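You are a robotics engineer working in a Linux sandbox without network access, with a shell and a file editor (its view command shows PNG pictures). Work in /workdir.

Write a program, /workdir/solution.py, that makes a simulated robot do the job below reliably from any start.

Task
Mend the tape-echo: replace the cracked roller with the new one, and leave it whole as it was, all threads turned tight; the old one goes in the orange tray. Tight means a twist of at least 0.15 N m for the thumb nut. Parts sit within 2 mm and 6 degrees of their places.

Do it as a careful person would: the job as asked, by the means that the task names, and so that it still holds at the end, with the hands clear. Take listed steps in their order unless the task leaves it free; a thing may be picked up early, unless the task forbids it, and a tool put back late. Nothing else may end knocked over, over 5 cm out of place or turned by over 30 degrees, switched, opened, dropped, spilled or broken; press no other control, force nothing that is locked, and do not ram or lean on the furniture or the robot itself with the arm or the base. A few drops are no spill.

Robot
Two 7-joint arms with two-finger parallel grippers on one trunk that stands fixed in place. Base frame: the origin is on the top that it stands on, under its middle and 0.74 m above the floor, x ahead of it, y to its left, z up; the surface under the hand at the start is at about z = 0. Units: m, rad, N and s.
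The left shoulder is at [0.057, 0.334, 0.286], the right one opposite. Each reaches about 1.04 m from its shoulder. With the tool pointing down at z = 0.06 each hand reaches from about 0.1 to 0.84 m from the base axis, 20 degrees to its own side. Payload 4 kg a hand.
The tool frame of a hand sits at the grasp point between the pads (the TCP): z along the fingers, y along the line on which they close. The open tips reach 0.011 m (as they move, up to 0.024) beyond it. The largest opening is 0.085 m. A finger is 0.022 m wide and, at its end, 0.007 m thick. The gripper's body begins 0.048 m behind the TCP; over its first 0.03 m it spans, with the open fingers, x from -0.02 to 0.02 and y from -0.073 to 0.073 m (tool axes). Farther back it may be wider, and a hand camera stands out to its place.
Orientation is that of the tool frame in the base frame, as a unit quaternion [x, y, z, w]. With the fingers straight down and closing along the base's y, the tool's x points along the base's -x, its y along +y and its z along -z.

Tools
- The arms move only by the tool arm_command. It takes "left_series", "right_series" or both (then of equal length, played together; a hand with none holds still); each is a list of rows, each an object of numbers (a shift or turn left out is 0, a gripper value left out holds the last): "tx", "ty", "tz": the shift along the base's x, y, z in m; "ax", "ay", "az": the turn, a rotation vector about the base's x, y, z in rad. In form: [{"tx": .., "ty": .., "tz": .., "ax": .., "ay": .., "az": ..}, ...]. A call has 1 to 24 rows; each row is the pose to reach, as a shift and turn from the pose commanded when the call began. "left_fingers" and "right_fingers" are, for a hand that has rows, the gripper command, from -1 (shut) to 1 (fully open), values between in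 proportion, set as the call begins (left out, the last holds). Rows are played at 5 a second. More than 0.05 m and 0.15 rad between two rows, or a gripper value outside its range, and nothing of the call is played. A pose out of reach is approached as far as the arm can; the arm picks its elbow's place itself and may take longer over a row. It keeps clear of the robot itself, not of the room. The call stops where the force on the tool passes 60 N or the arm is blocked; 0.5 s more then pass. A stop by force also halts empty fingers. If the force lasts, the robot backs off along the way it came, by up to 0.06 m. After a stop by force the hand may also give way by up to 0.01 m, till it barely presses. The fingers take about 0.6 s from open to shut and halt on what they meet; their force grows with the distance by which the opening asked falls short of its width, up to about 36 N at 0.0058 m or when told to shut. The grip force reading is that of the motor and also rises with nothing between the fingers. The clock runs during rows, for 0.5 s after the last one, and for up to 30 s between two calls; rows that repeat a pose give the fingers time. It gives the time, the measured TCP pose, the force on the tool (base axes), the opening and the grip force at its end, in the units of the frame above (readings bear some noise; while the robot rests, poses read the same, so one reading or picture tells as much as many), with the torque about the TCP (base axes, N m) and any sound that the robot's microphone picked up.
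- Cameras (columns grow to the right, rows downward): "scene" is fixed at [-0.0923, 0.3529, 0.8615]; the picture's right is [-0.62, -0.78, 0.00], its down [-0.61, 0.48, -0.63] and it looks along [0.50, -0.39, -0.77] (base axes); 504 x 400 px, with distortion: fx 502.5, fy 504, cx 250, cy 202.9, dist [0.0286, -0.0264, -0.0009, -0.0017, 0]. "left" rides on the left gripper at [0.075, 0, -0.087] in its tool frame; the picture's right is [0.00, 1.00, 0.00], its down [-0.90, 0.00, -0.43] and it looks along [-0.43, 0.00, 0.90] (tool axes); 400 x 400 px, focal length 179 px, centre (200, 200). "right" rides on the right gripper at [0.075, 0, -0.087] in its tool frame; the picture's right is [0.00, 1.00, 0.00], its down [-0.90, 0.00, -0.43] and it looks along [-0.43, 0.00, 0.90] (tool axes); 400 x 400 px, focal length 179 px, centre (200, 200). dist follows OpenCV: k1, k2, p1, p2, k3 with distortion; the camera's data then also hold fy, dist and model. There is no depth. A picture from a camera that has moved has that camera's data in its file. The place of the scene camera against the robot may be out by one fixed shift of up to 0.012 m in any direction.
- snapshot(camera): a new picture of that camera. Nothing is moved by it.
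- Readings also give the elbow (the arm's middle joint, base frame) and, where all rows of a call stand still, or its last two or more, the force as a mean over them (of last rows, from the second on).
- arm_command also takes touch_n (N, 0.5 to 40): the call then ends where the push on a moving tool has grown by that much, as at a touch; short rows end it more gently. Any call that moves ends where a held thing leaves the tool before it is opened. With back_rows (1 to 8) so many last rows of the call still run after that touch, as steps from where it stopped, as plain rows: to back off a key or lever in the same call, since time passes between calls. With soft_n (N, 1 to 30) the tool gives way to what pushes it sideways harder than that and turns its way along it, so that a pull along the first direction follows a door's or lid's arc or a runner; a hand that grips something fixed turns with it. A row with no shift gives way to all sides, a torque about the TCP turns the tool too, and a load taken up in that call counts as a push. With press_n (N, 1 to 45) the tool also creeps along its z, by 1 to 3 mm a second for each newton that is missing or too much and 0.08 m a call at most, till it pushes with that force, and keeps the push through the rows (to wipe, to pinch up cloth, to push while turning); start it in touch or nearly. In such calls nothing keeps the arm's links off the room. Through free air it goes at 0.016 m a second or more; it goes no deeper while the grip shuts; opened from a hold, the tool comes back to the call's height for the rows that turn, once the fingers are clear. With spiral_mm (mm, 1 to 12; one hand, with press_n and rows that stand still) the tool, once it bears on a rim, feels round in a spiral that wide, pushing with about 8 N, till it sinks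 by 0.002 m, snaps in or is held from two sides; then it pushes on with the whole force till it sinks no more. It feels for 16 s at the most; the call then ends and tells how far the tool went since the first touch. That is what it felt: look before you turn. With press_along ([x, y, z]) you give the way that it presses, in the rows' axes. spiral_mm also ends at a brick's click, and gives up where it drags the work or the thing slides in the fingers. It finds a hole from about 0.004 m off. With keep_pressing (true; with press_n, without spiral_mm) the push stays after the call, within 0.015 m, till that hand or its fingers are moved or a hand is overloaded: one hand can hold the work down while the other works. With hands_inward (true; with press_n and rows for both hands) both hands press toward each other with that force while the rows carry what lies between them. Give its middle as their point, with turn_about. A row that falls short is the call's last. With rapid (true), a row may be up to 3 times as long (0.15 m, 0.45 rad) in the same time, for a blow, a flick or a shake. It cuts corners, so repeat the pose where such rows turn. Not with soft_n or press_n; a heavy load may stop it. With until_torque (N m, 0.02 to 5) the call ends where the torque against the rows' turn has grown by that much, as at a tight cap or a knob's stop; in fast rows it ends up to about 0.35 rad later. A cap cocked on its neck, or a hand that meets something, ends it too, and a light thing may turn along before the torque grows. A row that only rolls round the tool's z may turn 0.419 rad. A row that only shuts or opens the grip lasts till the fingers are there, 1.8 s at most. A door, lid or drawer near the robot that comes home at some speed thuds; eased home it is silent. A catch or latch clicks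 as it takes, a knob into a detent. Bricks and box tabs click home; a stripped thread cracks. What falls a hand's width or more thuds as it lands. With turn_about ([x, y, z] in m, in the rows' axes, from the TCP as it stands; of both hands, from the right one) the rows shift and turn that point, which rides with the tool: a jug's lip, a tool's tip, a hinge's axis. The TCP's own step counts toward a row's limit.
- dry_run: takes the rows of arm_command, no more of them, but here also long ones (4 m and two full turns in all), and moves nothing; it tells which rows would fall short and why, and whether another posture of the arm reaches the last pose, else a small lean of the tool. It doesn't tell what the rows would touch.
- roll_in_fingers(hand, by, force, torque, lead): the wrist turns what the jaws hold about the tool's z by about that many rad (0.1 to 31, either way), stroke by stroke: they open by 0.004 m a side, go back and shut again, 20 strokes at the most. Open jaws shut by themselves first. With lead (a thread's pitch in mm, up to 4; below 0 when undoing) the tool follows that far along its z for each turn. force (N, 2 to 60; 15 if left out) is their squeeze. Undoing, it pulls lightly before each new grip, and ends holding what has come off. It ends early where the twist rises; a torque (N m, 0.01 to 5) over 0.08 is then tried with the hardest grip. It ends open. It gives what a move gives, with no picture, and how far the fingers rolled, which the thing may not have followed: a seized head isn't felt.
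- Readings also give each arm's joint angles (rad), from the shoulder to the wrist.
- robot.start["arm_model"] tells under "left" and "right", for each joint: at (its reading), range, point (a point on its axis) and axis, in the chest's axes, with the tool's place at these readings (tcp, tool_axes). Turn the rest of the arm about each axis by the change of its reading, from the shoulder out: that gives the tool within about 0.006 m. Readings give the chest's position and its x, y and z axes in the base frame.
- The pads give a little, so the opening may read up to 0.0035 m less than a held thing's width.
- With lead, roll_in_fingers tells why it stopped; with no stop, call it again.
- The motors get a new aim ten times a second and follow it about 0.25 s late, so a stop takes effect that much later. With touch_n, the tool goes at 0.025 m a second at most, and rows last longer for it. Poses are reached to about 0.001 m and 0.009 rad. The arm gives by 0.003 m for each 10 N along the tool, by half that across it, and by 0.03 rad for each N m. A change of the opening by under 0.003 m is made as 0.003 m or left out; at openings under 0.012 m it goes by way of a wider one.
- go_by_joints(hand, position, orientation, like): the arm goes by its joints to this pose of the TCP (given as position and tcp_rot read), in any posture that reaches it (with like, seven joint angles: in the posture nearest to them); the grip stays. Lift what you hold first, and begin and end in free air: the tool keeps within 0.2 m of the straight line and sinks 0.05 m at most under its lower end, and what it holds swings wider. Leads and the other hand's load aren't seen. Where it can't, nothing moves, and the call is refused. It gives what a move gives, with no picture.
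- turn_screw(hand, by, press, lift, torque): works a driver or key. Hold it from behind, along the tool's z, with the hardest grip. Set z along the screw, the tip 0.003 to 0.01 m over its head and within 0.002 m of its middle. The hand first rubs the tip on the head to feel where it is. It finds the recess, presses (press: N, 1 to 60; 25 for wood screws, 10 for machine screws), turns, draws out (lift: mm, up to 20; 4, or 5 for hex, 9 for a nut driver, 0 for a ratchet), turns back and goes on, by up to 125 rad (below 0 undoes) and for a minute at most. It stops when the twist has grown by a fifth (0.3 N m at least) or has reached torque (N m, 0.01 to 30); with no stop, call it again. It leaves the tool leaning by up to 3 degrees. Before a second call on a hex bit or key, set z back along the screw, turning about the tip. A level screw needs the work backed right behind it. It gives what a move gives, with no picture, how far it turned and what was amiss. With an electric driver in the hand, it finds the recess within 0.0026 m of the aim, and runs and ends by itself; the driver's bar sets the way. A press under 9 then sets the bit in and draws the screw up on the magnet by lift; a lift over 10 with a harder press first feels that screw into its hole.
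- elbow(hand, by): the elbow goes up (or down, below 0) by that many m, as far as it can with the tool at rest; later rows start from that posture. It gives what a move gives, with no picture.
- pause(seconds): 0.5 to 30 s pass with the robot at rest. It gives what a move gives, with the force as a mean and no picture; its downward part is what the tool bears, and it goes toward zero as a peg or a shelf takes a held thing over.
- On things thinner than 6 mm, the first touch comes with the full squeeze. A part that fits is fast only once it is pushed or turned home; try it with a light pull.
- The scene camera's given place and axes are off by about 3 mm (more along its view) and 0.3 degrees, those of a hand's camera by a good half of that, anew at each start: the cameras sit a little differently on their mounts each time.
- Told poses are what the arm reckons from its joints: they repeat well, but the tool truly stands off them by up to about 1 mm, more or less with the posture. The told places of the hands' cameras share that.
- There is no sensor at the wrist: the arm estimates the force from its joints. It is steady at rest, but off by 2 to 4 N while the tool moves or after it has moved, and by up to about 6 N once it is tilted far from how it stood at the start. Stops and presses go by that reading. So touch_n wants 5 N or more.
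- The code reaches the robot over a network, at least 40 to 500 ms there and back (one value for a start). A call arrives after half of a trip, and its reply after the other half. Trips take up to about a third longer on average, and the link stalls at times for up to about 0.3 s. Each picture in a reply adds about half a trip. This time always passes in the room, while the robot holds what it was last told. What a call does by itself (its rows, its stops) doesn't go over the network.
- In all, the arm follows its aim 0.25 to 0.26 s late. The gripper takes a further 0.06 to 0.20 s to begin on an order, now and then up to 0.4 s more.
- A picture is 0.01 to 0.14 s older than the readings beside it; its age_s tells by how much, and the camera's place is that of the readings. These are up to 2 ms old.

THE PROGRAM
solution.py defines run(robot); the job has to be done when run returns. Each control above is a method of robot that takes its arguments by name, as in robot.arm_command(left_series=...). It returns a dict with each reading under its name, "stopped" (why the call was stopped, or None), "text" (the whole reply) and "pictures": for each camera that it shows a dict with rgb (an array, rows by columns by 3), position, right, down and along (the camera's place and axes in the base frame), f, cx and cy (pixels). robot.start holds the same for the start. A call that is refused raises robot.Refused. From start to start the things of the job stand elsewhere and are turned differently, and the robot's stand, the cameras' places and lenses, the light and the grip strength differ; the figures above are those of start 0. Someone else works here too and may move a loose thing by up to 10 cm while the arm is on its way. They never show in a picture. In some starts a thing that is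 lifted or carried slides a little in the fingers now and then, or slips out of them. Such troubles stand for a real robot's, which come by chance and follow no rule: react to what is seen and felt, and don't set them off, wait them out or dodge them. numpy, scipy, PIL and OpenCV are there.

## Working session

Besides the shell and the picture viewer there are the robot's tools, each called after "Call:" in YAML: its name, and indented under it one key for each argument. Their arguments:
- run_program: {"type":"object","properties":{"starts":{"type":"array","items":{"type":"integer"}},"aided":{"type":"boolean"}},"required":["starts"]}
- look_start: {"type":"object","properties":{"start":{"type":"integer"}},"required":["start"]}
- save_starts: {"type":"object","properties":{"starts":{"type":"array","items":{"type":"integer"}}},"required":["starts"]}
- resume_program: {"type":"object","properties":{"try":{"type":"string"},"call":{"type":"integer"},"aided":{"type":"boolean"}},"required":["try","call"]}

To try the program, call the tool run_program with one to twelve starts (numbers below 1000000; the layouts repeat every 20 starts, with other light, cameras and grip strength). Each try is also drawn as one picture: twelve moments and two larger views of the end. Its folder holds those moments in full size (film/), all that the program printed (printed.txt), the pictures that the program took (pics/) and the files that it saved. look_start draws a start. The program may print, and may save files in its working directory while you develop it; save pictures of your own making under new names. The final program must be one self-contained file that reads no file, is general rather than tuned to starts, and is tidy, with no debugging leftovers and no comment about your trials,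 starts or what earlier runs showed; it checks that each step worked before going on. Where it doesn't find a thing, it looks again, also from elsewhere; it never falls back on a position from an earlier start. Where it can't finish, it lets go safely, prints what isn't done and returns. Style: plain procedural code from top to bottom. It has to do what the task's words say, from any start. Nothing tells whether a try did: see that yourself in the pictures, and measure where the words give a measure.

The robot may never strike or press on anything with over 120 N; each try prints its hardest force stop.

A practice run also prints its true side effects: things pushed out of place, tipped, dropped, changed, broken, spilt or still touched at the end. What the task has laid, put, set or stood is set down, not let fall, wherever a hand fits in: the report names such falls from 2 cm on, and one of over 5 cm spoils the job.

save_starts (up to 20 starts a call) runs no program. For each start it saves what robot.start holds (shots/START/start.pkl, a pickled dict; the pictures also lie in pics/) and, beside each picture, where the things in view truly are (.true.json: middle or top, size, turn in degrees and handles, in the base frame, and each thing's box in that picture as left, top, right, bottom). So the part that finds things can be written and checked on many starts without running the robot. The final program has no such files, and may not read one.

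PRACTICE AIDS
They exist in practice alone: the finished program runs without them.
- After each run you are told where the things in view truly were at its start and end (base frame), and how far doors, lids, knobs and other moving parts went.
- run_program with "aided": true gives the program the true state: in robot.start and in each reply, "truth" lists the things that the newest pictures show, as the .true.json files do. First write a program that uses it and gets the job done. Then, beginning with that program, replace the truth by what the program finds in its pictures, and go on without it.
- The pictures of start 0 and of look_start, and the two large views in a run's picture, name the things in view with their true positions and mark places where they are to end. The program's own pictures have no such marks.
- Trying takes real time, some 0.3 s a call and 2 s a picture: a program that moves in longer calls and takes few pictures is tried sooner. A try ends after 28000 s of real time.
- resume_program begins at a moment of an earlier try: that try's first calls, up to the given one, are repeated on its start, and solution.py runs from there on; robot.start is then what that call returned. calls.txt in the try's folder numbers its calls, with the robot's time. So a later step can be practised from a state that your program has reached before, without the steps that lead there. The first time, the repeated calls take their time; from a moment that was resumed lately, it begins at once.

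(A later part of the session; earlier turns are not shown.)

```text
[9.8 2311] both l p=[0.3303, 0.1697, 0.3205] e=[0.3, -0.3, 0.5] yaw=0.0/0.0 t=[0.0, 0.1] q7=2.601 el=[0.07, 0.33, 0.71] F=[-0.8, -2.1, 1.6] Mz=0.06 gap=0.0853 ff=0.1 
[9.8 2311] both r p=[0.3301, -0.1703, 0.3202] e=[0.1, -0.3, 0.2] yaw=0.1/0.0 t=[-0.1, -0.1] q7=2.585 el=[0.07, -0.34, 0.71] F=[-0.3, 0.5, 0.6] Mz=0.03 gap=0.0853 ff=0.0 
[12.1 2314] park l p=[0.3806, 0.5207, 0.3605] e=[0.6, 0.7, 0.5] yaw=63.1/63.0 t=[-0.1, 0.1] q7=2.628 el=[0.12, 0.35, 0.7] F=[0.5, -0.5, 0.1] Mz=-0.03 gap=0.0853 ff=0.1 
[13.6 2316]  r p=[0.3446, -0.0797, 0.22] e=[-0.4, 0.3, 0.0] yaw=0.2/0.0 t=[-0.1, -0.1] q7=2.138 el=[0.2, -0.32, 0.68] F=[-1.5, 1.1, 0.6] Mz=0.13 gap=0.0853 ff=0.1 
[14.6 2317]  r p=[0.313, -0.0804, 0.1607] e=[0.0, -0.4, 0.7] yaw=0.1/0.0 t=[-0.2, -0.2] q7=2.002 el=[0.22, -0.3, 0.67] F=[-1.4, 0.1, 2.7] Mz=0.08 gap=0.0853 ff=0.0 
[16.3 2319]  r p=[0.3126, -0.0801, 0.161] e=[-0.4, -0.1, 1.0] yaw=-90.3/-90.0 t=[-0.2, 0.0] q7=1.014 el=[0.12, -0.21, 0.68] F=[-0.6, -0.8, 1.3] Mz=0.04 gap=0.0853 ff=0.0 
[18.0 2322]  r p=[0.3133, -0.0789, 0.1606] e=[0.3, 1.1, 0.6] yaw=-180.1/-179.9 t=[-0.1, -0.3] q7=0.243 el=[0.02, -0.01, 0.56] F=[0.1, 0.5, 1.3] Mz=0.01 gap=0.0853 ff=0.0 
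[19.0 2323]  r p=[0.3134, -0.1622, 0.1507] e=[0.4, -0.2, 0.7] yaw=-179.8/-179.9 t=[0.2, -0.1] q7=0.49 el=[0.05, -0.03, 0.58] F=[-0.1, 0.6, 0.5] Mz=0.2 gap=0.0853 ff=0.1 
[21.8 2327]  r p=[0.3132, -0.1618, 0.1505] e=[0.2, 0.2, 0.5] yaw=0.3/0.0 t=[0.2, 0.0] q7=2.293 el=[0.18, -0.33, 0.69] F=[-0.2, 0.1, -0.1] Mz=-0.07 gap=0.0853 ff=0.2 
[23.8 2329]  r p=[0.4612, 0.0334, 0.1597] e=[0.2, 0.4, -0.3] yaw=0.0/0.0 t=[0.0, 0.2] q7=2.119 el=[0.32, -0.22, 0.6] F=[-0.8, 1.0, 0.0] Mz=0.06 gap=0.0853 ff=0.1 
   T new roller [0.461, 0.033, 0.015] -145.0 0 [0.028, 0.028, 0.012] [0.009, 0.021]
[25.0 2331]  r p=[0.461, 0.0336, 0.0858] e=[0.0, 0.6, 0.8] yaw=0.0/0.0 t=[0.1, 0.1] q7=2.072 el=[0.34, -0.2, 0.57] F=[-1.2, -0.3, 0.3] Mz=0.13 gap=0.0452 ff=0.1 
   T new roller [0.461, 0.033, 0.015] -145.0 0 [0.028, 0.028, 0.012] [0.009, 0.021]
[0.456, 0.836, -0.501, 1.447, 0.445, 0.972, 2.072]

start 12: the program ran to its end; ended at 37 s after 22 calls; force stops 0; side effects: none; picture: runs/007_start12/film.png
truly, at the start (base frame, m): new roller middle [0.42, 0.232, 0.015], turned -36.0 degrees; head cover middle [0.313, 0.07, 0.079], turned -90.0 degrees; thumb nut middle [0.313, 0.152, 0.105], turned -90.0 degrees; thumb nut middle [0.313, -0.012, 0.105], turned -90.0 degrees; orange tray top [0.42, -0.155, 0.013], turned -90.0 degrees; echo blend knob middle [0.384, 0.0, 0.067], turned to 0.0 degrees (shut -135.0, open 135.0); echo speed knob middle [0.384, 0.07, 0.067], turned to 0.0 degrees (shut -135.0, open 135.0); tape echo middle [0.325, 0.07, 0.06], turned -90.0 degrees; echo repeats knob middle [0.384, 0.14, 0.067], turned to 0.0 degrees (shut -135.0, open 135.0); scrap tray middle [0.42, -0.155, 0.021], turned -90.0 degrees; green parts board middle [0.335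, 0.07, 0.005], turned -90.0 degrees; leaflet middle [0.607, 0.072, 0.133], turned -92.0 degrees; drum key middle [0.829, 0.399, 0.066], turned -70.0 degrees
truly, at the end (base frame, m): new roller middle [0.42, 0.232, 0.015], turned -36.0 degrees; head cover middle [0.313, 0.07, 0.079], turned -90.0 degrees; thumb nut middle [0.313, 0.152, 0.105], turned -90.0 degrees; thumb nut middle [0.313, -0.012, 0.105], turned -90.0 degrees; orange tray top [0.42, -0.155, 0.013], turned -90.0 degrees; echo repeats knob middle [0.384, 0.14, 0.067], turned to 0.0 degrees (shut -135.0, open 135.0); echo speed knob middle [0.384, 0.07, 0.067], turned to 0.0 degrees (shut -135.0, open 135.0); tape echo middle [0.325, 0.07, 0.06], turned -90.0 degrees; green parts board middle [0.335, 0.07, 0.005], turned -90.0 degrees; echo blend knob middle [0.384, 0.0, 0.067], turned to 0.0 degrees (shut -135.0, open 135.0); leaflet middle [0.607, 0.072, 0.133], turned -92.0 degrees; scrap tray middle [0.42, -0.155, 0.021], turned -90.0 degrees; drum tension gauge middle [0.86, 0.26, 0.112], turned -90.0 degrees
truly, parts that move: echo blend knob turns from -135 (shut) to 135 (open) degrees: 0 at the start, 0 to 0 on the way, 0 at the end; echo speed knob turns from -135 (shut) to 135 (open) degrees: 0 at the start, 0 to 0 on the way, 0 at the end; echo repeats knob turns from -135 (shut) to 135 (open) degrees: 0 at the start, 0 to 0 on the way, 0 at the end
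[1.2 2276] rise l p=[0.3793, 0.3624, 0.3997] e=[-0.7, -0.3, -0.3] yaw=360.0/360.0 t=[-0.0, -0.2] q7=-3.032 el=[0.06, 0.34, 0.71] F=[0.2, -1.4, -0.2] Mz=0.01 gap=0.0851 ff=0.2 
[18.9 2290] joints l p=[0.3798, 0.2501, 0.4] e=[0.0, 0.0, 0.0] yaw=0.0/0.0 t=[0.1, 0.1] q7=2.871 el=[0.08, 0.34, 0.71] F=[1.7, 0.0, 0.6] Mz=0.15 gap=0.0851 ff=0.1 
[-0.169, 0.056, -0.44, 1.511, 0.026, 1.583, 2.871]
[20.2 2292] both l p=[0.3294, 0.1699, 0.3198] e=[-0.6, -0.1, -0.2] yaw=0.0/0.0 t=[0.2, 0.1] q7=2.578 el=[0.08, 0.34, 0.71] F=[1.4, 0.0, 1.0] Mz=0.06 gap=0.0851 ff=0.0 
[20.2 2292] both r p=[0.3297, -0.1701, 0.32] e=[-0.3, -0.1, 0.0] yaw=-0.1/0.0 t=[0.1, -0.0] q7=2.609 el=[0.07, -0.33, 0.71] F=[-0.3, 1.6, 0.0] Mz=-0.04 gap=0.0851 ff=0.1 
[23.5 2297] park r p=[0.3801, -0.5193, 0.3597] e=[0.1, 0.7, -0.3] yaw=-62.8/-63.0 t=[0.3, -0.0] q7=2.66 el=[0.12, -0.35, 0.7] F=[-1.5, -0.7, 0.4] Mz=0.01 gap=0.0851 ff=0.1 
[25.1 2298]  l p=[0.345, 0.0693, 0.22] e=[-0.0, -0.7, 0.0] yaw=0.0/0.0 t=[0.2, 0.2] q7=2.166 el=[0.2, 0.3, 0.68] F=[0.4, -0.3, -0.2] Mz=0.12 gap=0.0851 ff=0.1 
[26.2 2300]  l p=[0.3131, 0.0698, 0.1605] e=[0.1, -0.2, 0.5] yaw=0.1/0.0 t=[0.1, 0.0] q7=2.04 el=[0.21, 0.28, 0.68] F=[-0.2, -0.3, 0.5] Mz=0.08 gap=0.0851 ff=0.1 
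[28.0 2302]  l p=[0.3127, 0.0693, 0.1607] e=[-0.3, -0.7, 0.7] yaw=90.2/90.0 t=[-0.0, -0.0] q7=1.061 el=[0.11, 0.19, 0.68] F=[0.6, -0.8, 0.4] Mz=0.0 gap=0.0851 ff=0.0 
[30.0 2305]  l p=[0.313, 0.0698, 0.1598] e=[0.0, -0.2, -0.2] yaw=180.3/179.9 t=[-0.2, -0.3] q7=0.136 el=[0.02, 0.03, 0.58] F=[0.7, 0.2, 0.5] Mz=0.11 gap=0.0851 ff=0.1 
[31.2 2307]  l p=[0.3124, 0.1525, 0.1495] e=[-0.6, 0.5, -0.5] yaw=179.9/179.9 t=[-0.5, 0.2] q7=0.367 el=[0.05, 0.06, 0.61] F=[-0.3, -0.9, 0.2] Mz=-0.05 gap=0.0851 ff=0.0 
[34.1 2310]  l p=[0.313, 0.1526, 0.1502] e=[0.0, 0.6, 0.2] yaw=-0.5/0.0 t=[-0.0, -0.1] q7=2.168 el=[0.2, 0.34, 0.68] F=[-0.3, -1.0, 0.6] Mz=-0.02 gap=0.0851 ff=0.1 
[35.6 2312]  l p=[0.4207, 0.2324, 0.1592] e=[0.7, 0.4, -0.8] yaw=-0.1/0.0 t=[-0.1, 0.1] q7=2.496 el=[0.23, 0.39, 0.67] F=[0.8, -1.1, 0.5] Mz=-0.01 gap=0.0851 ff=0.0 
   T new roller [0.42, 0.232, 0.015] -36.0 0 [0.028, 0.028, 0.012] [0.009, 0.021]
[36.8 2314]  l p=[0.4199, 0.2317, 0.0853] e=[-0.1, -0.3, 0.3] yaw=-0.1/0.0 t=[0.1, 0.1] q7=2.356 el=[0.28, 0.38, 0.64] F=[0.0, 1.1, 0.4] Mz=0.01 gap=0.0452 ff=0.0 
   T new roller [0.42, 0.232, 0.015] -36.0 0 [0.028, 0.028, 0.012] [0.009, 0.021]
[-0.175, 0.585, -0.611, 2.044, 0.532, 0.674, 2.356]

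start 14: the program ran to its end; ended at 31 s after 22 calls; force stops 0; side effects: none; picture: runs/007_start14/film.png
truly, at the start (base frame, m): new roller middle [0.443, 0.119, 0.015], turned 93.0 degrees; head cover middle [0.313, 0.07, 0.079], turned -90.0 degrees; thumb nut middle [0.313, 0.152, 0.105], turned -90.0 degrees; thumb nut middle [0.313, -0.012, 0.105], turned -90.0 degrees; orange tray top [0.42, -0.155, 0.013], turned -90.0 degrees; scrap tray middle [0.42, -0.155, 0.021], turned -90.0 degrees; echo blend knob middle [0.384, 0.0, 0.067], turned to 0.0 degrees (shut -135.0, open 135.0); echo repeats knob middle [0.384, 0.14, 0.067], turned to 0.0 degrees (shut -135.0, open 135.0); leaflet middle [0.611, 0.124, 0.133], turned -91.0 degrees; echo speed knob middle [0.384, 0.07, 0.067], turned to 0.0 degrees (shut -135.0, open 135.0); tape echo middle [0.325, 0.07, 0.06], turned -90.0 degrees; green parts board middle [0.335, 0.07, 0.005], turned -90.0 degrees; drum key middle [0.829, 0.399, 0.066], turned -70.0 degrees; drum tension gauge middle [0.86, 0.26, 0.112], turned -90.0 degrees
truly, at the end (base frame, m): new roller middle [0.443, 0.119, 0.015], turned 93.0 degrees; head cover middle [0.313, 0.07, 0.079], turned -90.0 degrees; thumb nut middle [0.313, 0.152, 0.105], turned -90.0 degrees; thumb nut middle [0.313, -0.012, 0.105], turned -90.0 degrees; orange tray top [0.42, -0.155, 0.013], turned -90.0 degrees; echo repeats knob middle [0.384, 0.14, 0.067], turned to 0.0 degrees (shut -135.0, open 135.0); echo speed knob middle [0.384, 0.07, 0.067], turned to 0.0 degrees (shut -135.0, open 135.0); echo blend knob middle [0.384, 0.0, 0.067], turned to 0.0 degrees (shut -135.0, open 135.0); tape echo middle [0.325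, 0.07, 0.06], turned -90.0 degrees; green parts board middle [0.335, 0.07, 0.005], turned -90.0 degrees; leaflet middle [0.611, 0.124, 0.133], turned -91.0 degrees; scrap tray middle [0.42, -0.155, 0.021], turned -90.0 degrees; board wiper middle [0.85, 0.0, 0.075], turned -10.0 degrees; drum tension gauge middle [0.86, 0.26, 0.112], turned -90.0 degrees
truly, parts that move: echo blend knob turns from -135 (shut) to 135 (open) degrees: 0 at the start, 0 to 0 on the way, 0 at the end; echo repeats knob turns from -135 (shut) to 135 (open) degrees: 0 at the start, 0 to 0 on the way, 0 at the end; echo speed knob turns from -135 (shut) to 135 (open) degrees: 0 at the start, 0 to 0 on the way, 0 at the end
[1.2 2276] rise l p=[0.3796, 0.2828, 0.3997] e=[-0.4, -0.2, -0.3] yaw=0.0/0.0 t=[-0.1, -0.5] q7=2.307 el=[0.18, 0.51, 0.65] F=[-1.1, 0.7, -4.4] Mz=0.08 gap=0.0851 ff=0.1 
[8.1 2282] joints l p=[0.3799, 0.2502, 0.3999] e=[0.0, 0.0, 0.0] yaw=0.2/0.2 t=[0.1, 0.2] q7=2.862 el=[0.08, 0.34, 0.71] F=[0.7, 0.3, -2.4] Mz=0.03 gap=0.0851 ff=0.1 
[-0.251, 0.061, -0.527, 1.508, 0.031, 1.585, 2.862]
[9.6 2284] both l p=[0.3295, 0.1698, 0.3204] e=[-0.5, -0.2, 0.4] yaw=-0.2/0.0 t=[0.1, 0.2] q7=2.578 el=[0.08, 0.34, 0.71] F=[0.8, 1.3, -2.2] Mz=-0.06 gap=0.0851 ff=0.0 
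[9.6 2284] both r p=[0.3291, -0.1701, 0.32] e=[-0.9, -0.1, 0.0] yaw=-0.2/0.0 t=[-0.2, -0.1] q7=2.562 el=[0.08, -0.34, 0.71] F=[1.3, 0.1, 0.6] Mz=-0.04 gap=0.0851 ff=0.1 
[13.1 2288] park r p=[0.38, -0.5188, 0.3612] e=[0.0, 1.2, 1.2] yaw=-62.9/-63.0 t=[-0.4, 0.1] q7=2.541 el=[0.1, -0.37, 0.7] F=[0.0, -1.0, -0.8] Mz=0.01 gap=0.0851 ff=0.0 
[14.7 2289]  l p=[0.345, 0.0696, 0.2197] e=[-0.0, -0.4, -0.3] yaw=-0.2/0.0 t=[0.1, 0.3] q7=2.122 el=[0.21, 0.31, 0.68] F=[0.4, -0.1, -2.5] Mz=0.07 gap=0.0851 ff=0.1 
[16.0 2292]  l p=[0.3128, 0.07, 0.1603] e=[-0.2, 0.0, 0.3] yaw=-0.1/0.0 t=[0.1, 0.2] q7=1.988 el=[0.22, 0.29, 0.67] F=[-0.9, -0.5, -2.9] Mz=-0.08 gap=0.0851 ff=0.1 
[18.0 2295]  l p=[0.3125, 0.0694, 0.1599] e=[-0.5, -0.6, -0.1] yaw=90.2/90.0 t=[-0.0, 0.3] q7=1.016 el=[0.12, 0.2, 0.68] F=[0.2, 0.2, -2.6] Mz=0.0 gap=0.0851 ff=0.1 
[20.8 2298]  l p=[0.3124, 0.07, 0.1601] e=[-0.6, 0.0, 0.1] yaw=179.7/179.9 t=[0.0, 0.2] q7=0.236 el=[0.02, 0.0, 0.55] F=[1.2, 0.3, -2.7] Mz=0.1 gap=0.0851 ff=0.1 
[22.8 2301]  l p=[0.3133, 0.1524, 0.15] e=[0.3, 0.4, 0.0] yaw=179.7/179.9 t=[0.1, 0.2] q7=0.473 el=[0.05, 0.02, 0.57] F=[-0.2, 2.6, -4.0] Mz=-0.02 gap=0.0851 ff=0.1 
[26.1 2305]  l p=[0.3137, 0.1521, 0.1499] e=[0.7, 0.1, -0.1] yaw=-0.3/0.0 t=[-0.1, -0.1] q7=2.257 el=[0.18, 0.32, 0.69] F=[0.4, -0.1, -2.0] Mz=-0.06 gap=0.0851 ff=0.1 
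[28.4 2308]  l p=[0.4418, 0.1187, 0.1605] e=[-1.2, -0.3, 0.5] yaw=-0.3/0.0 t=[-0.1, -0.1] q7=2.327 el=[0.27, 0.31, 0.65] F=[0.8, -0.2, -3.5] Mz=0.01 gap=0.0851 ff=0.1 
   T new roller [0.443, 0.119, 0.015] 93.0 0 [0.028, 0.028, 0.012] [0.009, 0.021]
[30.4 2310]  l p=[0.4432, 0.1195, 0.0854] e=[0.2, 0.5, 0.4] yaw=-0.3/0.0 t=[-0.1, -0.1] q7=2.244 el=[0.31, 0.3, 0.62] F=[0.0, 1.0, -3.6] Mz=-0.05 gap=0.0453 ff=0.0 
   T new roller [0.443, 0.119, 0.015] 93.0 0 [0.028, 0.028, 0.012] [0.009, 0.021]
[0.162, 0.656, -0.501, 1.838, 0.44, 0.756, 2.244]

start 16: the program ran to its end; ended at 24 s after 20 calls; force stops 0; side effects: none; picture: runs/007_start16/film.png
truly, at the start (base frame, m): new roller middle [0.47, 0.164, 0.015], turned 60.0 degrees; head cover middle [0.313, -0.03, 0.079], turned -90.0 degrees; thumb nut middle [0.313, 0.052, 0.105], turned -90.0 degrees; thumb nut middle [0.313, -0.112, 0.105], turned -90.0 degrees; orange tray top [0.42, -0.255, 0.013], turned -90.0 degrees; echo repeats knob middle [0.384, 0.04, 0.067], turned to 0.0 degrees (shut -135.0, open 135.0); echo speed knob middle [0.384, -0.03, 0.067], turned to 0.0 degrees (shut -135.0, open 135.0); scrap tray middle [0.42, -0.255, 0.021], turned -90.0 degrees; echo blend knob middle [0.384, -0.1, 0.067], turned to 0.0 degrees (shut -135.0, open 135.0); tape echo middle [0.325, -0.03, 0.06], turned -90.0 degrees; leaflet middle [0.609, -0.044, 0.133], turned -89.0 degrees; green parts board middle [0.335, -0.03, 0.005], turned -90.0 degrees
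truly, at the end (base frame, m): new roller middle [0.47, 0.164, 0.015], turned 60.0 degrees; head cover middle [0.313, -0.03, 0.079], turned -90.0 degrees; thumb nut middle [0.313, 0.052, 0.105], turned -90.0 degrees; thumb nut middle [0.313, -0.112, 0.105], turned -90.0 degrees; orange tray top [0.42, -0.255, 0.013], turned -90.0 degrees; echo repeats knob middle [0.384, 0.04, 0.067], turned to 0.0 degrees (shut -135.0, open 135.0); echo speed knob middle [0.384, -0.03, 0.067], turned to 0.0 degrees (shut -135.0, open 135.0); leaflet middle [0.609, -0.044, 0.133], turned -89.0 degrees; tape echo middle [0.325, -0.03, 0.06], turned -90.0 degrees; green parts board middle [0.335, -0.03, 0.005], turned -90.0 degrees; echo blend knob middle [0.384, -0.1, 0.067], turned to 0.0 degrees (shut -135.0, open 135.0); drum key middle [0.829, 0.299, 0.066], turned -70.0 degrees; drum tension gauge middle [0.86, 0.16, 0.112], turned -90.0 degrees; label feeder middle [0.156, 0.64, 0.038], turned -90.0 degrees; scrap tray middle [0.42, -0.255, 0.021], turned -90.0 degrees
truly, parts that move: echo repeats knob turns from -135 (shut) to 135 (open) degrees: 0 at the start, 0 to 0 on the way, 0 at the end; echo speed knob turns from -135 (shut) to 135 (open) degrees: 0 at the start, 0 to 0 on the way, 0 at the end; echo blend knob turns from -135 (shut) to 135 (open) degrees: 0 at the start, 0 to 0 on the way, 0 at the end
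[1.6 2331] both l p=[0.3297, 0.1702, 0.3196] e=[-0.3, 0.2, -0.4] yaw=-0.1/0.0 t=[0.0, 0.1] q7=2.573 el=[0.08, 0.34, 0.71] F=[1.6, -1.7, -0.5] Mz=-0.14 gap=0.085 ff=0.1 
[1.6 2331] both r p=[0.3299, -0.1706, 0.3194] e=[-0.1, -0.6, -0.6] yaw=-0.1/0.0 t=[-0.1, -0.1] q7=2.176 el=[0.16, -0.43, 0.68] F=[1.1, -0.8, -0.3] Mz=-0.02 gap=0.085 ff=0.1 
[5.5 2335] park l p=[0.38, 0.5191, 0.3602] e=[0.0, -0.9, 0.2] yaw=63.1/63.0 t=[-0.1, 0.1] q7=2.55 el=[0.1, 0.37, 0.7] F=[0.8, -1.8, 0.3] Mz=-0.08 gap=0.085 ff=0.0 
[7.3 2337]  r p=[0.3443, -0.03, 0.219] e=[-0.7, 0.0, -1.0] yaw=-0.1/0.0 t=[-0.1, 0.0] q7=1.773 el=[0.29, -0.32, 0.64] F=[1.0, -0.6, -0.2] Mz=0.0 gap=0.085 ff=0.0 
[8.8 2339]  r p=[0.313, -0.0296, 0.1595] e=[0.0, 0.4, -0.5] yaw=0.0/0.0 t=[-0.1, -0.1] q7=1.634 el=[0.3, -0.3, 0.63] F=[0.2, -1.1, 0.4] Mz=-0.15 gap=0.085 ff=0.0 
[11.1 2341]  r p=[0.3132, -0.0299, 0.1605] e=[0.2, 0.1, 0.5] yaw=-90.3/-90.0 t=[-0.1, 0.2] q7=0.763 el=[0.16, -0.2, 0.68] F=[0.1, 0.2, -0.9] Mz=0.01 gap=0.085 ff=0.0 
[13.3 2344]  r p=[0.3133, -0.0289, 0.1603] e=[0.3, 1.1, 0.3] yaw=-180.3/-179.9 t=[0.3, -0.1] q7=-0.082 el=[0.03, -0.06, 0.61] F=[-0.7, -0.6, -1.5] Mz=0.08 gap=0.085 ff=0.1 
[14.9 2346]  r p=[0.313, -0.1122, 0.1497] e=[0.0, -0.2, -0.3] yaw=-179.9/-179.9 t=[0.3, 0.1] q7=0.119 el=[0.05, -0.09, 0.63] F=[-0.2, -1.2, -0.2] Mz=-0.12 gap=0.085 ff=0.1 
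[18.6 2349]  r p=[0.3135, -0.1119, 0.1499] e=[0.5, 0.1, -0.1] yaw=-0.0/0.0 t=[0.1, -0.1] q7=1.843 el=[0.25, -0.35, 0.66] F=[1.2, -0.7, -0.1] Mz=0.22 gap=0.085 ff=0.1 
[21.5 2352]  r p=[0.4698, 0.1641, 0.1595] e=[-0.2, 0.1, -0.5] yaw=-0.1/0.0 t=[0.0, 0.0] q7=1.951 el=[0.36, -0.13, 0.5] F=[0.0, -0.3, -1.9] Mz=0.19 gap=0.085 ff=0.1 
   T new roller [0.47, 0.164, 0.015] 60.0 0 [0.028, 0.028, 0.012] [0.009, 0.021]
[23.1 2354]  r p=[0.47, 0.1645, 0.0845] e=[0.0, 0.5, -0.5] yaw=-0.1/0.0 t=[0.1, -0.1] q7=1.909 el=[0.37, -0.12, 0.48] F=[0.7, -0.2, -0.3] Mz=0.06 gap=0.0452 ff=0.1 
   T new roller [0.47, 0.164, 0.015] 60.0 0 [0.028, 0.028, 0.012] [0.009, 0.021]
[0.602, 1.11, -0.759, 0.96, 0.698, 1.288, 1.909]

start 17: the program ran to its end; ended at 30 s after 22 calls; force stops 0; side effects: none; picture: runs/007_start17/film.png
truly, at the start (base frame, m): new roller middle [0.394, 0.237, 0.015], turned 108.0 degrees; head cover middle [0.313, 0.07, 0.079], turned -90.0 degrees; thumb nut middle [0.313, 0.152, 0.105], turned -90.0 degrees; thumb nut middle [0.313, -0.012, 0.105], turned -90.0 degrees; orange tray top [0.42, -0.155, 0.013], turned -90.0 degrees; echo blend knob middle [0.384, 0.0, 0.067], turned to 0.0 degrees (shut -135.0, open 135.0); echo speed knob middle [0.384, 0.07, 0.067], turned to 0.0 degrees (shut -135.0, open 135.0); echo repeats knob middle [0.384, 0.14, 0.067], turned to 0.0 degrees (shut -135.0, open 135.0); tape echo middle [0.325, 0.07, 0.06], turned -90.0 degrees; scrap tray middle [0.42, -0.155, 0.021], turned -90.0 degrees; green parts board middle [0.335, 0.07, 0.005], turned -90.0 degrees; leaflet middle [0.609, 0.103, 0.133], turned -90.0 degrees
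truly, at the end (base frame, m): new roller middle [0.44, 0.292, 0.015], turned 98.0 degrees; head cover middle [0.313, 0.07, 0.079], turned -90.0 degrees; thumb nut middle [0.313, 0.152, 0.105], turned -90.0 degrees; thumb nut middle [0.313, -0.012, 0.105], turned -90.0 degrees; echo repeats knob middle [0.384, 0.14, 0.067], turned to -0.0 degrees (shut -135.0, open 135.0); echo speed knob middle [0.384, 0.07, 0.067], turned to -0.0 degrees (shut -135.0, open 135.0); tape echo middle [0.325, 0.07, 0.06], turned -90.0 degrees; green parts board middle [0.335, 0.07, 0.005], turned -90.0 degrees; echo blend knob middle [0.384, 0.0, 0.067], turned to -0.0 degrees (shut -135.0, open 135.0); leaflet middle [0.609, 0.103, 0.133], turned -90.0 degrees; scrap tray middle [0.42, -0.155, 0.021], turned -90.0 degrees
truly, parts that move: echo blend knob turns from -135 (shut) to 135 (open) degrees: 0 at the start, 0 to 0 on the way, -0 at the end; echo speed knob turns from -135 (shut) to 135 (open) degrees: 0 at the start, 0 to 0 on the way, -0 at the end; echo repeats knob turns from -135 (shut) to 135 (open) degrees: 0 at the start, 0 to 0 on the way, -0 at the end
[1.1 2332] rise l p=[0.3796, 0.2801, 0.4001] e=[-0.4, 0.1, 0.1] yaw=0.0/0.0 t=[0.0, 0.0] q7=2.361 el=[0.16, 0.5, 0.66] F=[0.3, 0.1, -0.6] Mz=-0.23 gap=0.0852 ff=0.1 
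[8.0 2337] joints l p=[0.3795, 0.2497, 0.4002] e=[0.0, 0.0, 0.0] yaw=-0.1/-0.1 t=[0.3, -0.0] q7=2.868 el=[0.08, 0.34, 0.71] F=[-0.1, -1.0, 0.4] Mz=-0.14 gap=0.0852 ff=0.0 
[-0.229, 0.058, -0.508, 1.51, 0.033, 1.583, 2.868]
[9.5 2339] both l p=[0.3303, 0.1702, 0.32] e=[0.3, 0.2, 0.0] yaw=-0.1/0.0 t=[-0.1, 0.1] q7=2.587 el=[0.08, 0.34, 0.71] F=[-0.4, -0.4, 1.1] Mz=-0.19 gap=0.0852 ff=0.0 
[9.5 2339] both r p=[0.3295, -0.1701, 0.3202] e=[-0.5, -0.1, 0.2] yaw=-0.1/0.0 t=[0.2, -0.1] q7=2.608 el=[0.07, -0.33, 0.71] F=[0.3, 1.5, -1.1] Mz=0.0 gap=0.0852 ff=0.1 
[12.8 2343] park r p=[0.3795, -0.521, 0.3598] e=[-0.5, -1.0, -0.2] yaw=-63.2/-63.0 t=[0.0, 0.0] q7=2.651 el=[0.12, -0.35, 0.7] F=[0.3, 1.0, -0.4] Mz=0.03 gap=0.0852 ff=0.0 
[14.4 2344]  l p=[0.3451, 0.0699, 0.2196] e=[0.1, -0.1, -0.4] yaw=-0.1/0.0 t=[0.0, 0.3] q7=2.121 el=[0.21, 0.31, 0.68] F=[-0.6, -0.4, 0.4] Mz=-0.1 gap=0.0852 ff=0.1 
[15.9 2346]  l p=[0.3135, 0.0699, 0.16] e=[0.5, -0.1, 0.0] yaw=-0.1/0.0 t=[-0.1, 0.1] q7=1.988 el=[0.22, 0.29, 0.67] F=[-1.7, -0.3, 0.9] Mz=-0.16 gap=0.0852 ff=0.1 
[18.1 2348]  l p=[0.3134, 0.0699, 0.1604] e=[0.4, -0.1, 0.4] yaw=90.3/90.0 t=[0.1, 0.1] q7=1.007 el=[0.12, 0.2, 0.68] F=[-0.8, 0.8, 0.3] Mz=-0.06 gap=0.0852 ff=0.0 
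[20.4 2351]  l p=[0.3136, 0.0694, 0.1607] e=[0.6, -0.6, 0.7] yaw=180.3/179.9 t=[0.0, -0.5] q7=0.225 el=[0.01, 0.0, 0.55] F=[-0.8, -1.1, 0.6] Mz=-0.17 gap=0.0852 ff=0.1 
[22.2 2353]  l p=[0.3128, 0.1529, 0.1498] e=[-0.2, 0.9, -0.2] yaw=179.9/179.9 t=[-0.1, 0.1] q7=0.473 el=[0.05, 0.02, 0.58] F=[-0.4, -0.3, 0.4] Mz=-0.15 gap=0.0852 ff=0.1 
[25.6 2356]  l p=[0.3139, 0.1528, 0.1497] e=[0.9, 0.8, -0.3] yaw=0.0/0.0 t=[-0.2, 0.0] q7=2.253 el=[0.18, 0.33, 0.69] F=[-0.3, -0.4, 0.1] Mz=-0.17 gap=0.0852 ff=0.0 
[27.3 2358]  l p=[0.3945, 0.2383, 0.1598] e=[0.5, 1.3, -0.2] yaw=0.3/0.0 t=[-0.5, 0.2] q7=2.602 el=[0.2, 0.37, 0.68] F=[-1.2, -0.2, 0.7] Mz=-0.16 gap=0.0852 ff=0.1 
   T new roller [0.394, 0.237, 0.015] 108.0 0 [0.028, 0.028, 0.012] [0.009, 0.021]
[29.1 2361]  l p=[0.3937, 0.2372, 0.0847] e=[-0.3, 0.2, -0.3] yaw=0.2/0.0 t=[-0.1, 0.1] q7=2.447 el=[0.26, 0.35, 0.65] F=[-0.1, 0.5, 1.0] Mz=-0.13 gap=0.0451 ff=0.1 
   T new roller [0.435, 0.286, 0.015] 102.0 1 [0.028, 0.028, 0.012] [0.009, 0.021]
[-0.094, 0.511, -0.483, 2.133, 0.419, 0.588, 2.447]
```

```bash
cd /workdir; for d in runs/007*; do echo $d $(head -1 $d/printed.txt | cut -c1-14) $(grep '^\[.*\]  [lr] p' $d/printed.txt | tail -1 | cut -c1-14); done
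```

```text
runs/007_start1 [1.2 2306] bot [16.7 2325] r
runs/007_start11 [1.0 2304] ris [25.0 2331] r
runs/007_start12 [1.2 2276] ris [36.8 2314] l
runs/007_start14 [1.2 2276] ris [30.4 2310] l
runs/007_start16 [1.6 2331] bot [23.1 2354] r
runs/007_start17 [1.1 2332] ris [29.1 2361] l
runs/007_start2 [1.3 2308] ris [25.6 2336] l
runs/007_start3 [1.2 2306] ris [36.2 2339] l
runs/007_start4 [1.0 2276] ris [27.9 2307] l
runs/007_start6 [1.2 2333] bot [19.6 2354] l
runs/007_start7 [1.3 2276] bot [22.6 2304] l
runs/007_start8 [1.2 2333] ris [26.4 2359] r
```

```bash
cd /workdir; ls; cat lib.py; cat e4.py; cat pk.py; cat mock.py
```

```text
e1.py
e2.py
e3.py
e4.py
e5.py
lib.py
mock.py
mont.py
pics
pk.py
runs
shots
solution.py
start0
tab.py
v
import numpy as np, cv2, pickle, json, time
from scipy.spatial.transform import Rotation as Rot

DOWN = Rot.from_quat([0, 1, 0, 0])
SIDE = {'left': 1, 'right': -1}
S = {'aim': {}, 'k': 0}

def keep(r):
    S['n'] = S.get('n', 0) + 1
    S.setdefault('t0', r['clock'])
    if S['n'] > S.get('maxn', 150) or r['clock'] - S['t0'] > S.get('maxt', 300): raise SystemExit('budget')
    S['last'] = r
    if 'truth' in r: S['truth'] = r['truth']
    return r

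def begin(robot):
    S['robot'] = robot
    keep(robot.start)
    for h in SIDE: sync(h)

def pos(h): return np.array(S['last'][h + '_position'], float)
def rot(h): return Rot.from_quat(S['last'][h + '_tcp_rot'])
def gap(h): return S['last'][h + '_finger_gap']
def q7(h): return S['last'][h + '_joint angles'][6]
def yaw(h):
    x = rot(h).apply([-1, 0, 0])
    a = np.arctan2(x[1], x[0])
    guess = SIDE[h] * (2.0 - q7(h))
    return a + 2 * np.pi * np.round((guess - a) / (2 * np.pi))
def tilt(h): return (rot(h) * DOWN.inv() * Rot.from_rotvec([0, 0, -yaw(h)])).as_rotvec()
def sync(h): S['aim'][h] = np.r_[pos(h), yaw(h)]
def g(w): return float(np.clip(w / 0.085 * 2 - 1, -1, 1))

def brief(h, tag=''):
    r = S['last']
    print(f"[{r['clock']:.1f} {time.time()%10000:.0f}] {tag} {h[0]} p={np.round(pos(h),4).tolist()} e={np.round((pos(h)-S['aim'][h][:3])*1000,1).tolist()} yaw={np.degrees(yaw(h)):.1f}/{np.degrees(S['aim'][h][3]):.1f} t={np.round(np.degrees(tilt(h)[:2]),1).tolist()} q7={q7(h)} el={np.round(r[h+'_elbow'],2).tolist()} F={r[h+'_force']} Mz={r[h+'_moment'][2]} gap={gap(h)} ff={r[h+'_finger_force']}", end=' ')
    skip = ('left_', 'right_', 'chest', 'clock', 'left joints', 'right joints')
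    print([l for l in r['text'].split('\n') if not l.startswith(skip)] or '')

def series(h, ways, step, turn, wait=0, hold=0):
    a = S['aim'][h]; prev = a; out = [np.zeros(4)] * wait
    for w in ways:
        w = np.array(w, float); d = w - prev
        n = max(1, int(np.ceil(max(np.linalg.norm(d[:3]) / step, abs(d[3]) / turn))))
        out += [prev + d * (i + 1) / n - a for i in range(n)]
        prev = w
    out += [out[-1]] * hold
    return [dict(tx=float(r[0]), ty=float(r[1]), tz=float(r[2]), az=float(r[3])) for r in out], prev

def go(h, *ways, fingers=None, step=0.045, turn=0.14, wait=0, hold=0, tag='', **kw):
    if kw.get('rapid'): turn = 0.41
    rows, end = series(h, ways, step, turn, wait, hold)
    assert len(rows) <= 24, len(rows)
    a = {h + '_series': rows}
    if fingers is not None: a[h + '_fingers'] = fingers
    try:
        r = keep(S['robot'].arm_command(**a, **kw))
    except S['robot'].Refused as e:
        print('REFUSED', e)
        r = keep(S['robot'].arm_command(**a, **kw, rapid=True))
    S['aim'][h] = end
    brief(h, tag)
    if r['stopped'] or 'press_n' in kw or 'soft_n' in kw: sync(h)
    elif 'out of reach' in r['text']: raise SystemExit('fell short')
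    return r

def by(h, dx=0, dy=0, dz=0, da=0): return S['aim'][h] + [dx, dy, dz, da]

def snap(cam, name=''):
    r = S['robot'].snapshot(camera=cam)
    if 'truth' in r: S['truth'] = r['truth']
    p = r['pictures'][cam]
    S['k'] += 1
    pickle.dump((p, r.get('truth'), {k: v for k, v in S['last'].items() if k not in ('pictures',)}), open(f"s{S['k']:03d}_{cam}_{name}.pkl", 'wb'))
    return p

def things(name): return [t for t in S['truth'] if t['name'] == name]
def tr(*names):
    for t in S['truth']:
        if any(n in t['name'] for n in names): print('   T', t['name'], t.get('centre'), t.get('yaw'), t.get('tilt'), t.get('size'), t.get('foot_top_z'))

NATURAL = [0.0, 0.3, -0.6, 1.5, 0.2, 1.4, 2.4]
def both(a, b, fingers=None):
    rows = {}
    for h, w in (('left', a), ('right', b)):
        d = np.array(w) - S['aim'][h]
        rows[h] = d
    n = max(int(np.ceil(max(np.linalg.norm(d[:3]) / 0.045, abs(d[3]) / 0.14, 1))) for d in rows.values())
    keep(S['robot'].arm_command(**{h + '_series': [dict(zip(('tx', 'ty', 'tz', 'az'), map(float, d * (i + 1) / n))) for i in range(n)] for h, d in rows.items()}))
    for h in SIDE: S['aim'][h] = S['aim'][h] + rows[h]; brief(h, 'both')

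def untangle():
    for h, s in SIDE.items():
        q = S['last'][h + '_joint angles']
        if abs(q[0]) > 1.5 or q[6] < 0:
            go(h, [0.38, s * max(0.28, s * pos(h)[1]), 0.40, S['aim'][h][3]], tag='rise')
            try:
                keep(S['robot'].go_by_joints(hand=h, position=[0.38, s * 0.25, 0.40], orientation=[0, 1, 0, 0], like=NATURAL))
            except S['robot'].Refused as e:
                print('REFUSED', e)
            sync(h); brief(h, 'joints'); print(S['last'][h + '_joint angles'])
def undo_nut(h, n, spot, views):
    s = SIDE[h]
    go(h, [*n, 0.165, 0], fingers=1, rapid=True, tag='over nut'); snap(h, 'nut')
    if views:
        for a in (1.57, 3.14, 4.5):
            go(h, [*n, 0.15, s * a], rapid=True, tag='view'); snap(h, 'nut')
    y0 = yaw(h) + s * q7(h)          # yaw at q7 = 0
    lo, hi = y0 - 2.8, y0 + 2.8
    go(h, [*n, 0.15, lo], fingers=g(0.034), rapid=True, tag='wind')
    go(h, [*n, 0.124, lo], tag='down')
    for k in range(10):
        z = S['aim'][h][2]
        if k < 5:
            go(h, [*n, z + 0.0009, hi], fingers=-1, wait=2, turn=0.41, tag='undo')
        else:
            go(h, [*n, z + 0.0009, hi], [*n, z + 0.005, hi], fingers=-1, wait=2, turn=0.41, tag='undo+pull')
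            snap(h, 'pull'); tr('nut')
            if S['aim'][h][2] - pos(h)[2] < 0.0015 or k > 7: break
            go(h, [*n, z + 0.0009, hi], tag='unpull')
        go(h, [*n, z + 0.0009, lo], fingers=g(0.034), wait=2, turn=0.41, tag='back')
    go(h, [*n, 0.15, hi], [*n, 0.15, 0], rapid=True, tag='lift'); snap(h, 'held'); tr('nut')
    go(h, [*spot, 0.15, 0], [*spot, 0.042, 0], tag='carry')
    go(h, [*spot, 0.03, 0], step=0.004, touch_n=5, tag='set'); snap(h, 'set'); tr('nut')
    go(h, [*spot, 0.07, 0], fingers=g(0.05), wait=3, tag='free'); snap(h, 'lying'); tr('nut')
    go(h, [*spot, 0.165, 0], fingers=1)

def run(robot):
    begin(robot)
    ex, ey = things('tape echo')[0]['centre'][:2]
    h, o = ('left', 'right') if ey > 0 else ('right', 'left')
    s = SIDE[h]
    go('left', [0.33, 0.17, 0.32, 0]); go('right', [0.33, -0.17, 0.32, 0])
    snap('left', 'over'); snap('right', 'over')
    go(o, [0.38, -s * 0.52, 0.36, -s * 0.6], tag='park')
    go(h, [ex + 0.02, ey, 0.22, 0]); snap(h, 'echo')
    undo_nut(h, (ex - 0.012, ey + s * 0.082), (ex - 0.06, ey - s * 0.255), True)
    undo_nut(h, (ex - 0.012, ey - s * 0.082), (ex + 0.0, ey - s * 0.255), False)
    c = (ex - 0.012, ey)
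    go(h, [*c, 0.165, s * np.pi / 2], rapid=True, fingers=g(0.075)); snap(h, 'cover')
    go(h, [*c, 0.098, s * np.pi / 2]); snap(h, 'cover')
    go(h, by(h), fingers=-1, hold=2); snap(h, 'cover'); tr('cover')
    go(h, by(h, dz=0.012), by(h, dz=0.06), step=0.012); snap(h, 'coverheld'); tr('cover')
    spot = (ex - 0.05, ey - s * 0.18)
    go(h, [*spot, 0.158, 0]); snap(h, 'coverheld'); tr('cover')
    go(h, [*spot, 0.056, 0])
    go(h, [*spot, 0.042, 0], step=0.004, touch_n=5, tag='set')
    go(h, [*spot, 0.16, 0], fingers=g(0.075), wait=3, tag='free'); snap(h, 'coverlying'); tr('cover')
    go(h, [ex + 0.02, ey, 0.22, 0], fingers=1); snap(h, 'inside'); tr('')
    for p in [(ex - 0.01, ey - 0.045, 0.13, 0), (ex - 0.01, ey - 0.045, 0.13, s * 1.57), (ex - 0.01, ey - 0.045, 0.13, s * 3.14)]:
        go(h, p, rapid=True); snap(h, 'inside')
    tr('')
    go(h, [ex - 0.01, ey - 0.045, 0.15, 0], rapid=True)
import pickle,glob,numpy as np
from PIL import Image, ImageDraw
def load(run,pat='*'): return [(f,)+pickle.load(open(f,'rb')) for f in sorted(glob.glob(f'runs/{run}*/s{pat}.pkl'))]
def mont(items,out,sc=2,cols=3,crop=None,rot=True):
    ims=[]
    for name,rgb in items:
        im=Image.fromarray(np.ascontiguousarray(rgb))
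        if rot: im=im.rotate(180)
        if crop: im=im.crop(crop)
        im=im.resize((int(im.width*sc),int(im.height*sc)),Image.BICUBIC)
        ImageDraw.Draw(im).text((3,3),name,fill=(255,255,0)); ims.append(im)
    w=max(i.width for i in ims); h=max(i.height for i in ims)
    W=Image.new('RGB',(w*cols,h*((len(ims)+cols-1)//cols)))
    for k,i in enumerate(ims): W.paste(i,((k%cols)*w,(k//cols)*h))
    W.save(out)
import cv2
def proj(p,X):
    d=np.asarray(X,float)-p['position']
    z=d@p['along']
    return np.stack([p['cx']+p['f']*(d@p['right'])/z, p['cy']+p.get('fy',p['f'])*(d@p['down'])/z],-1)
def rect(p,c,z,half,res,off=-0.5):
    xs=np.arange(half[0],-half[0],-res); ys=np.arange(half[1],-half[1],-res)
    X=np.stack(np.broadcast_arrays(c[0]+xs[:,None],c[1]+ys[None,:],z),-1)
    uv=(proj(p,X)+off).astype(np.float32)
    return cv2.remap(p['rgb'],uv[...,0],uv[...,1],cv2.INTER_CUBIC)
def grid(im,half,res,step=0.01):
    im=im.copy()
    for x in np.arange(-0.2,0.2,step):
        for y in np.arange(-0.2,0.2,step):
            cv2.circle(im,(int(round((half[1]-y)/res)),int(round((half[0]-x)/res))),1 if abs(x)+abs(y)>1e-6 else 3,(0,255,255),-1)
    return im
import sys, pickle, json, os, numpy as np, importlib.util, tempfile
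from scipy.spatial.transform import Rotation as Rot
class Refused(Exception): pass
class Mock:
    Refused = Refused
    def __init__(s, k):
        s.start = pickle.load(open(f'/workdir/shots/{k}/start.pkl', 'rb'))
        s.start['truth'] = json.load(open(f'/workdir/shots/{k}/pics/000_scene.true.json'))['things']
        s.st = dict(s.start); s.st['text'] = ''; s.n = 0
    def arm_command(s, **kw):
        s.n += 1; s.st = dict(s.st); n = 0
        for h, sg in (('left', 1), ('right', -1)):
            rows = kw.get(h + '_series')
            if not rows: continue
            n = len(rows); assert 1 <= n <= 24
            A = np.array([[0] * 6] + [[r.get(k, 0) for k in ('tx', 'ty', 'tz', 'ax', 'ay', 'az')] for r in rows]); D = np.diff(A, axis=0)
            m = 3 if kw.get('rapid') else 1
            for d in D:
                assert np.linalg.norm(d[:3]) <= 0.05 * m, d
                assert np.linalg.norm(d[3:]) <= 0.15 * m or (np.linalg.norm(d[:5]) < 0.001 and abs(d[5]) <= 0.419), d
            p = np.array(s.st[h + '_position']) + A[-1, :3]; s.st[h + '_position'] = list(p)
            d = np.linalg.norm(p + [0, 0, 0.31] - np.array([0.057, 0.334 * sg, 0.286]))
            if not 0.265 < d < 0.71: print('!!!! REACH', h, p, d)
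            s.st[h + '_tcp_rot'] = list((Rot.from_rotvec(A[-1, 3:]) * Rot.from_quat(s.st[h + '_tcp_rot'])).as_quat())
            q = list(s.st[h + '_joint angles']); q[6] = round(q[6] - sg * A[-1, 5], 3); s.st[h + '_joint angles'] = q
            if h + '_fingers' in kw: s.st[h + '_finger_gap'] = max(0.0235, (kw[h + '_fingers'] + 1) / 2 * 0.085)
        s.st['clock'] += 0.7 + 0.2 * n
        return s.st
    def snapshot(s, camera): return dict(pictures=s.start['pictures'], truth=s.start['truth'], stopped=None, text='')
    def __getattr__(s, k): return lambda **kw: s.st
spec = importlib.util.spec_from_file_location('sol', '/workdir/solution.py'); m = importlib.util.module_from_spec(spec); spec.loader.exec_module(m)
os.chdir(tempfile.mkdtemp())
r = Mock(int(sys.argv[1])); m.run(r); print('calls', r.n, 'clock', r.st['clock'])
```

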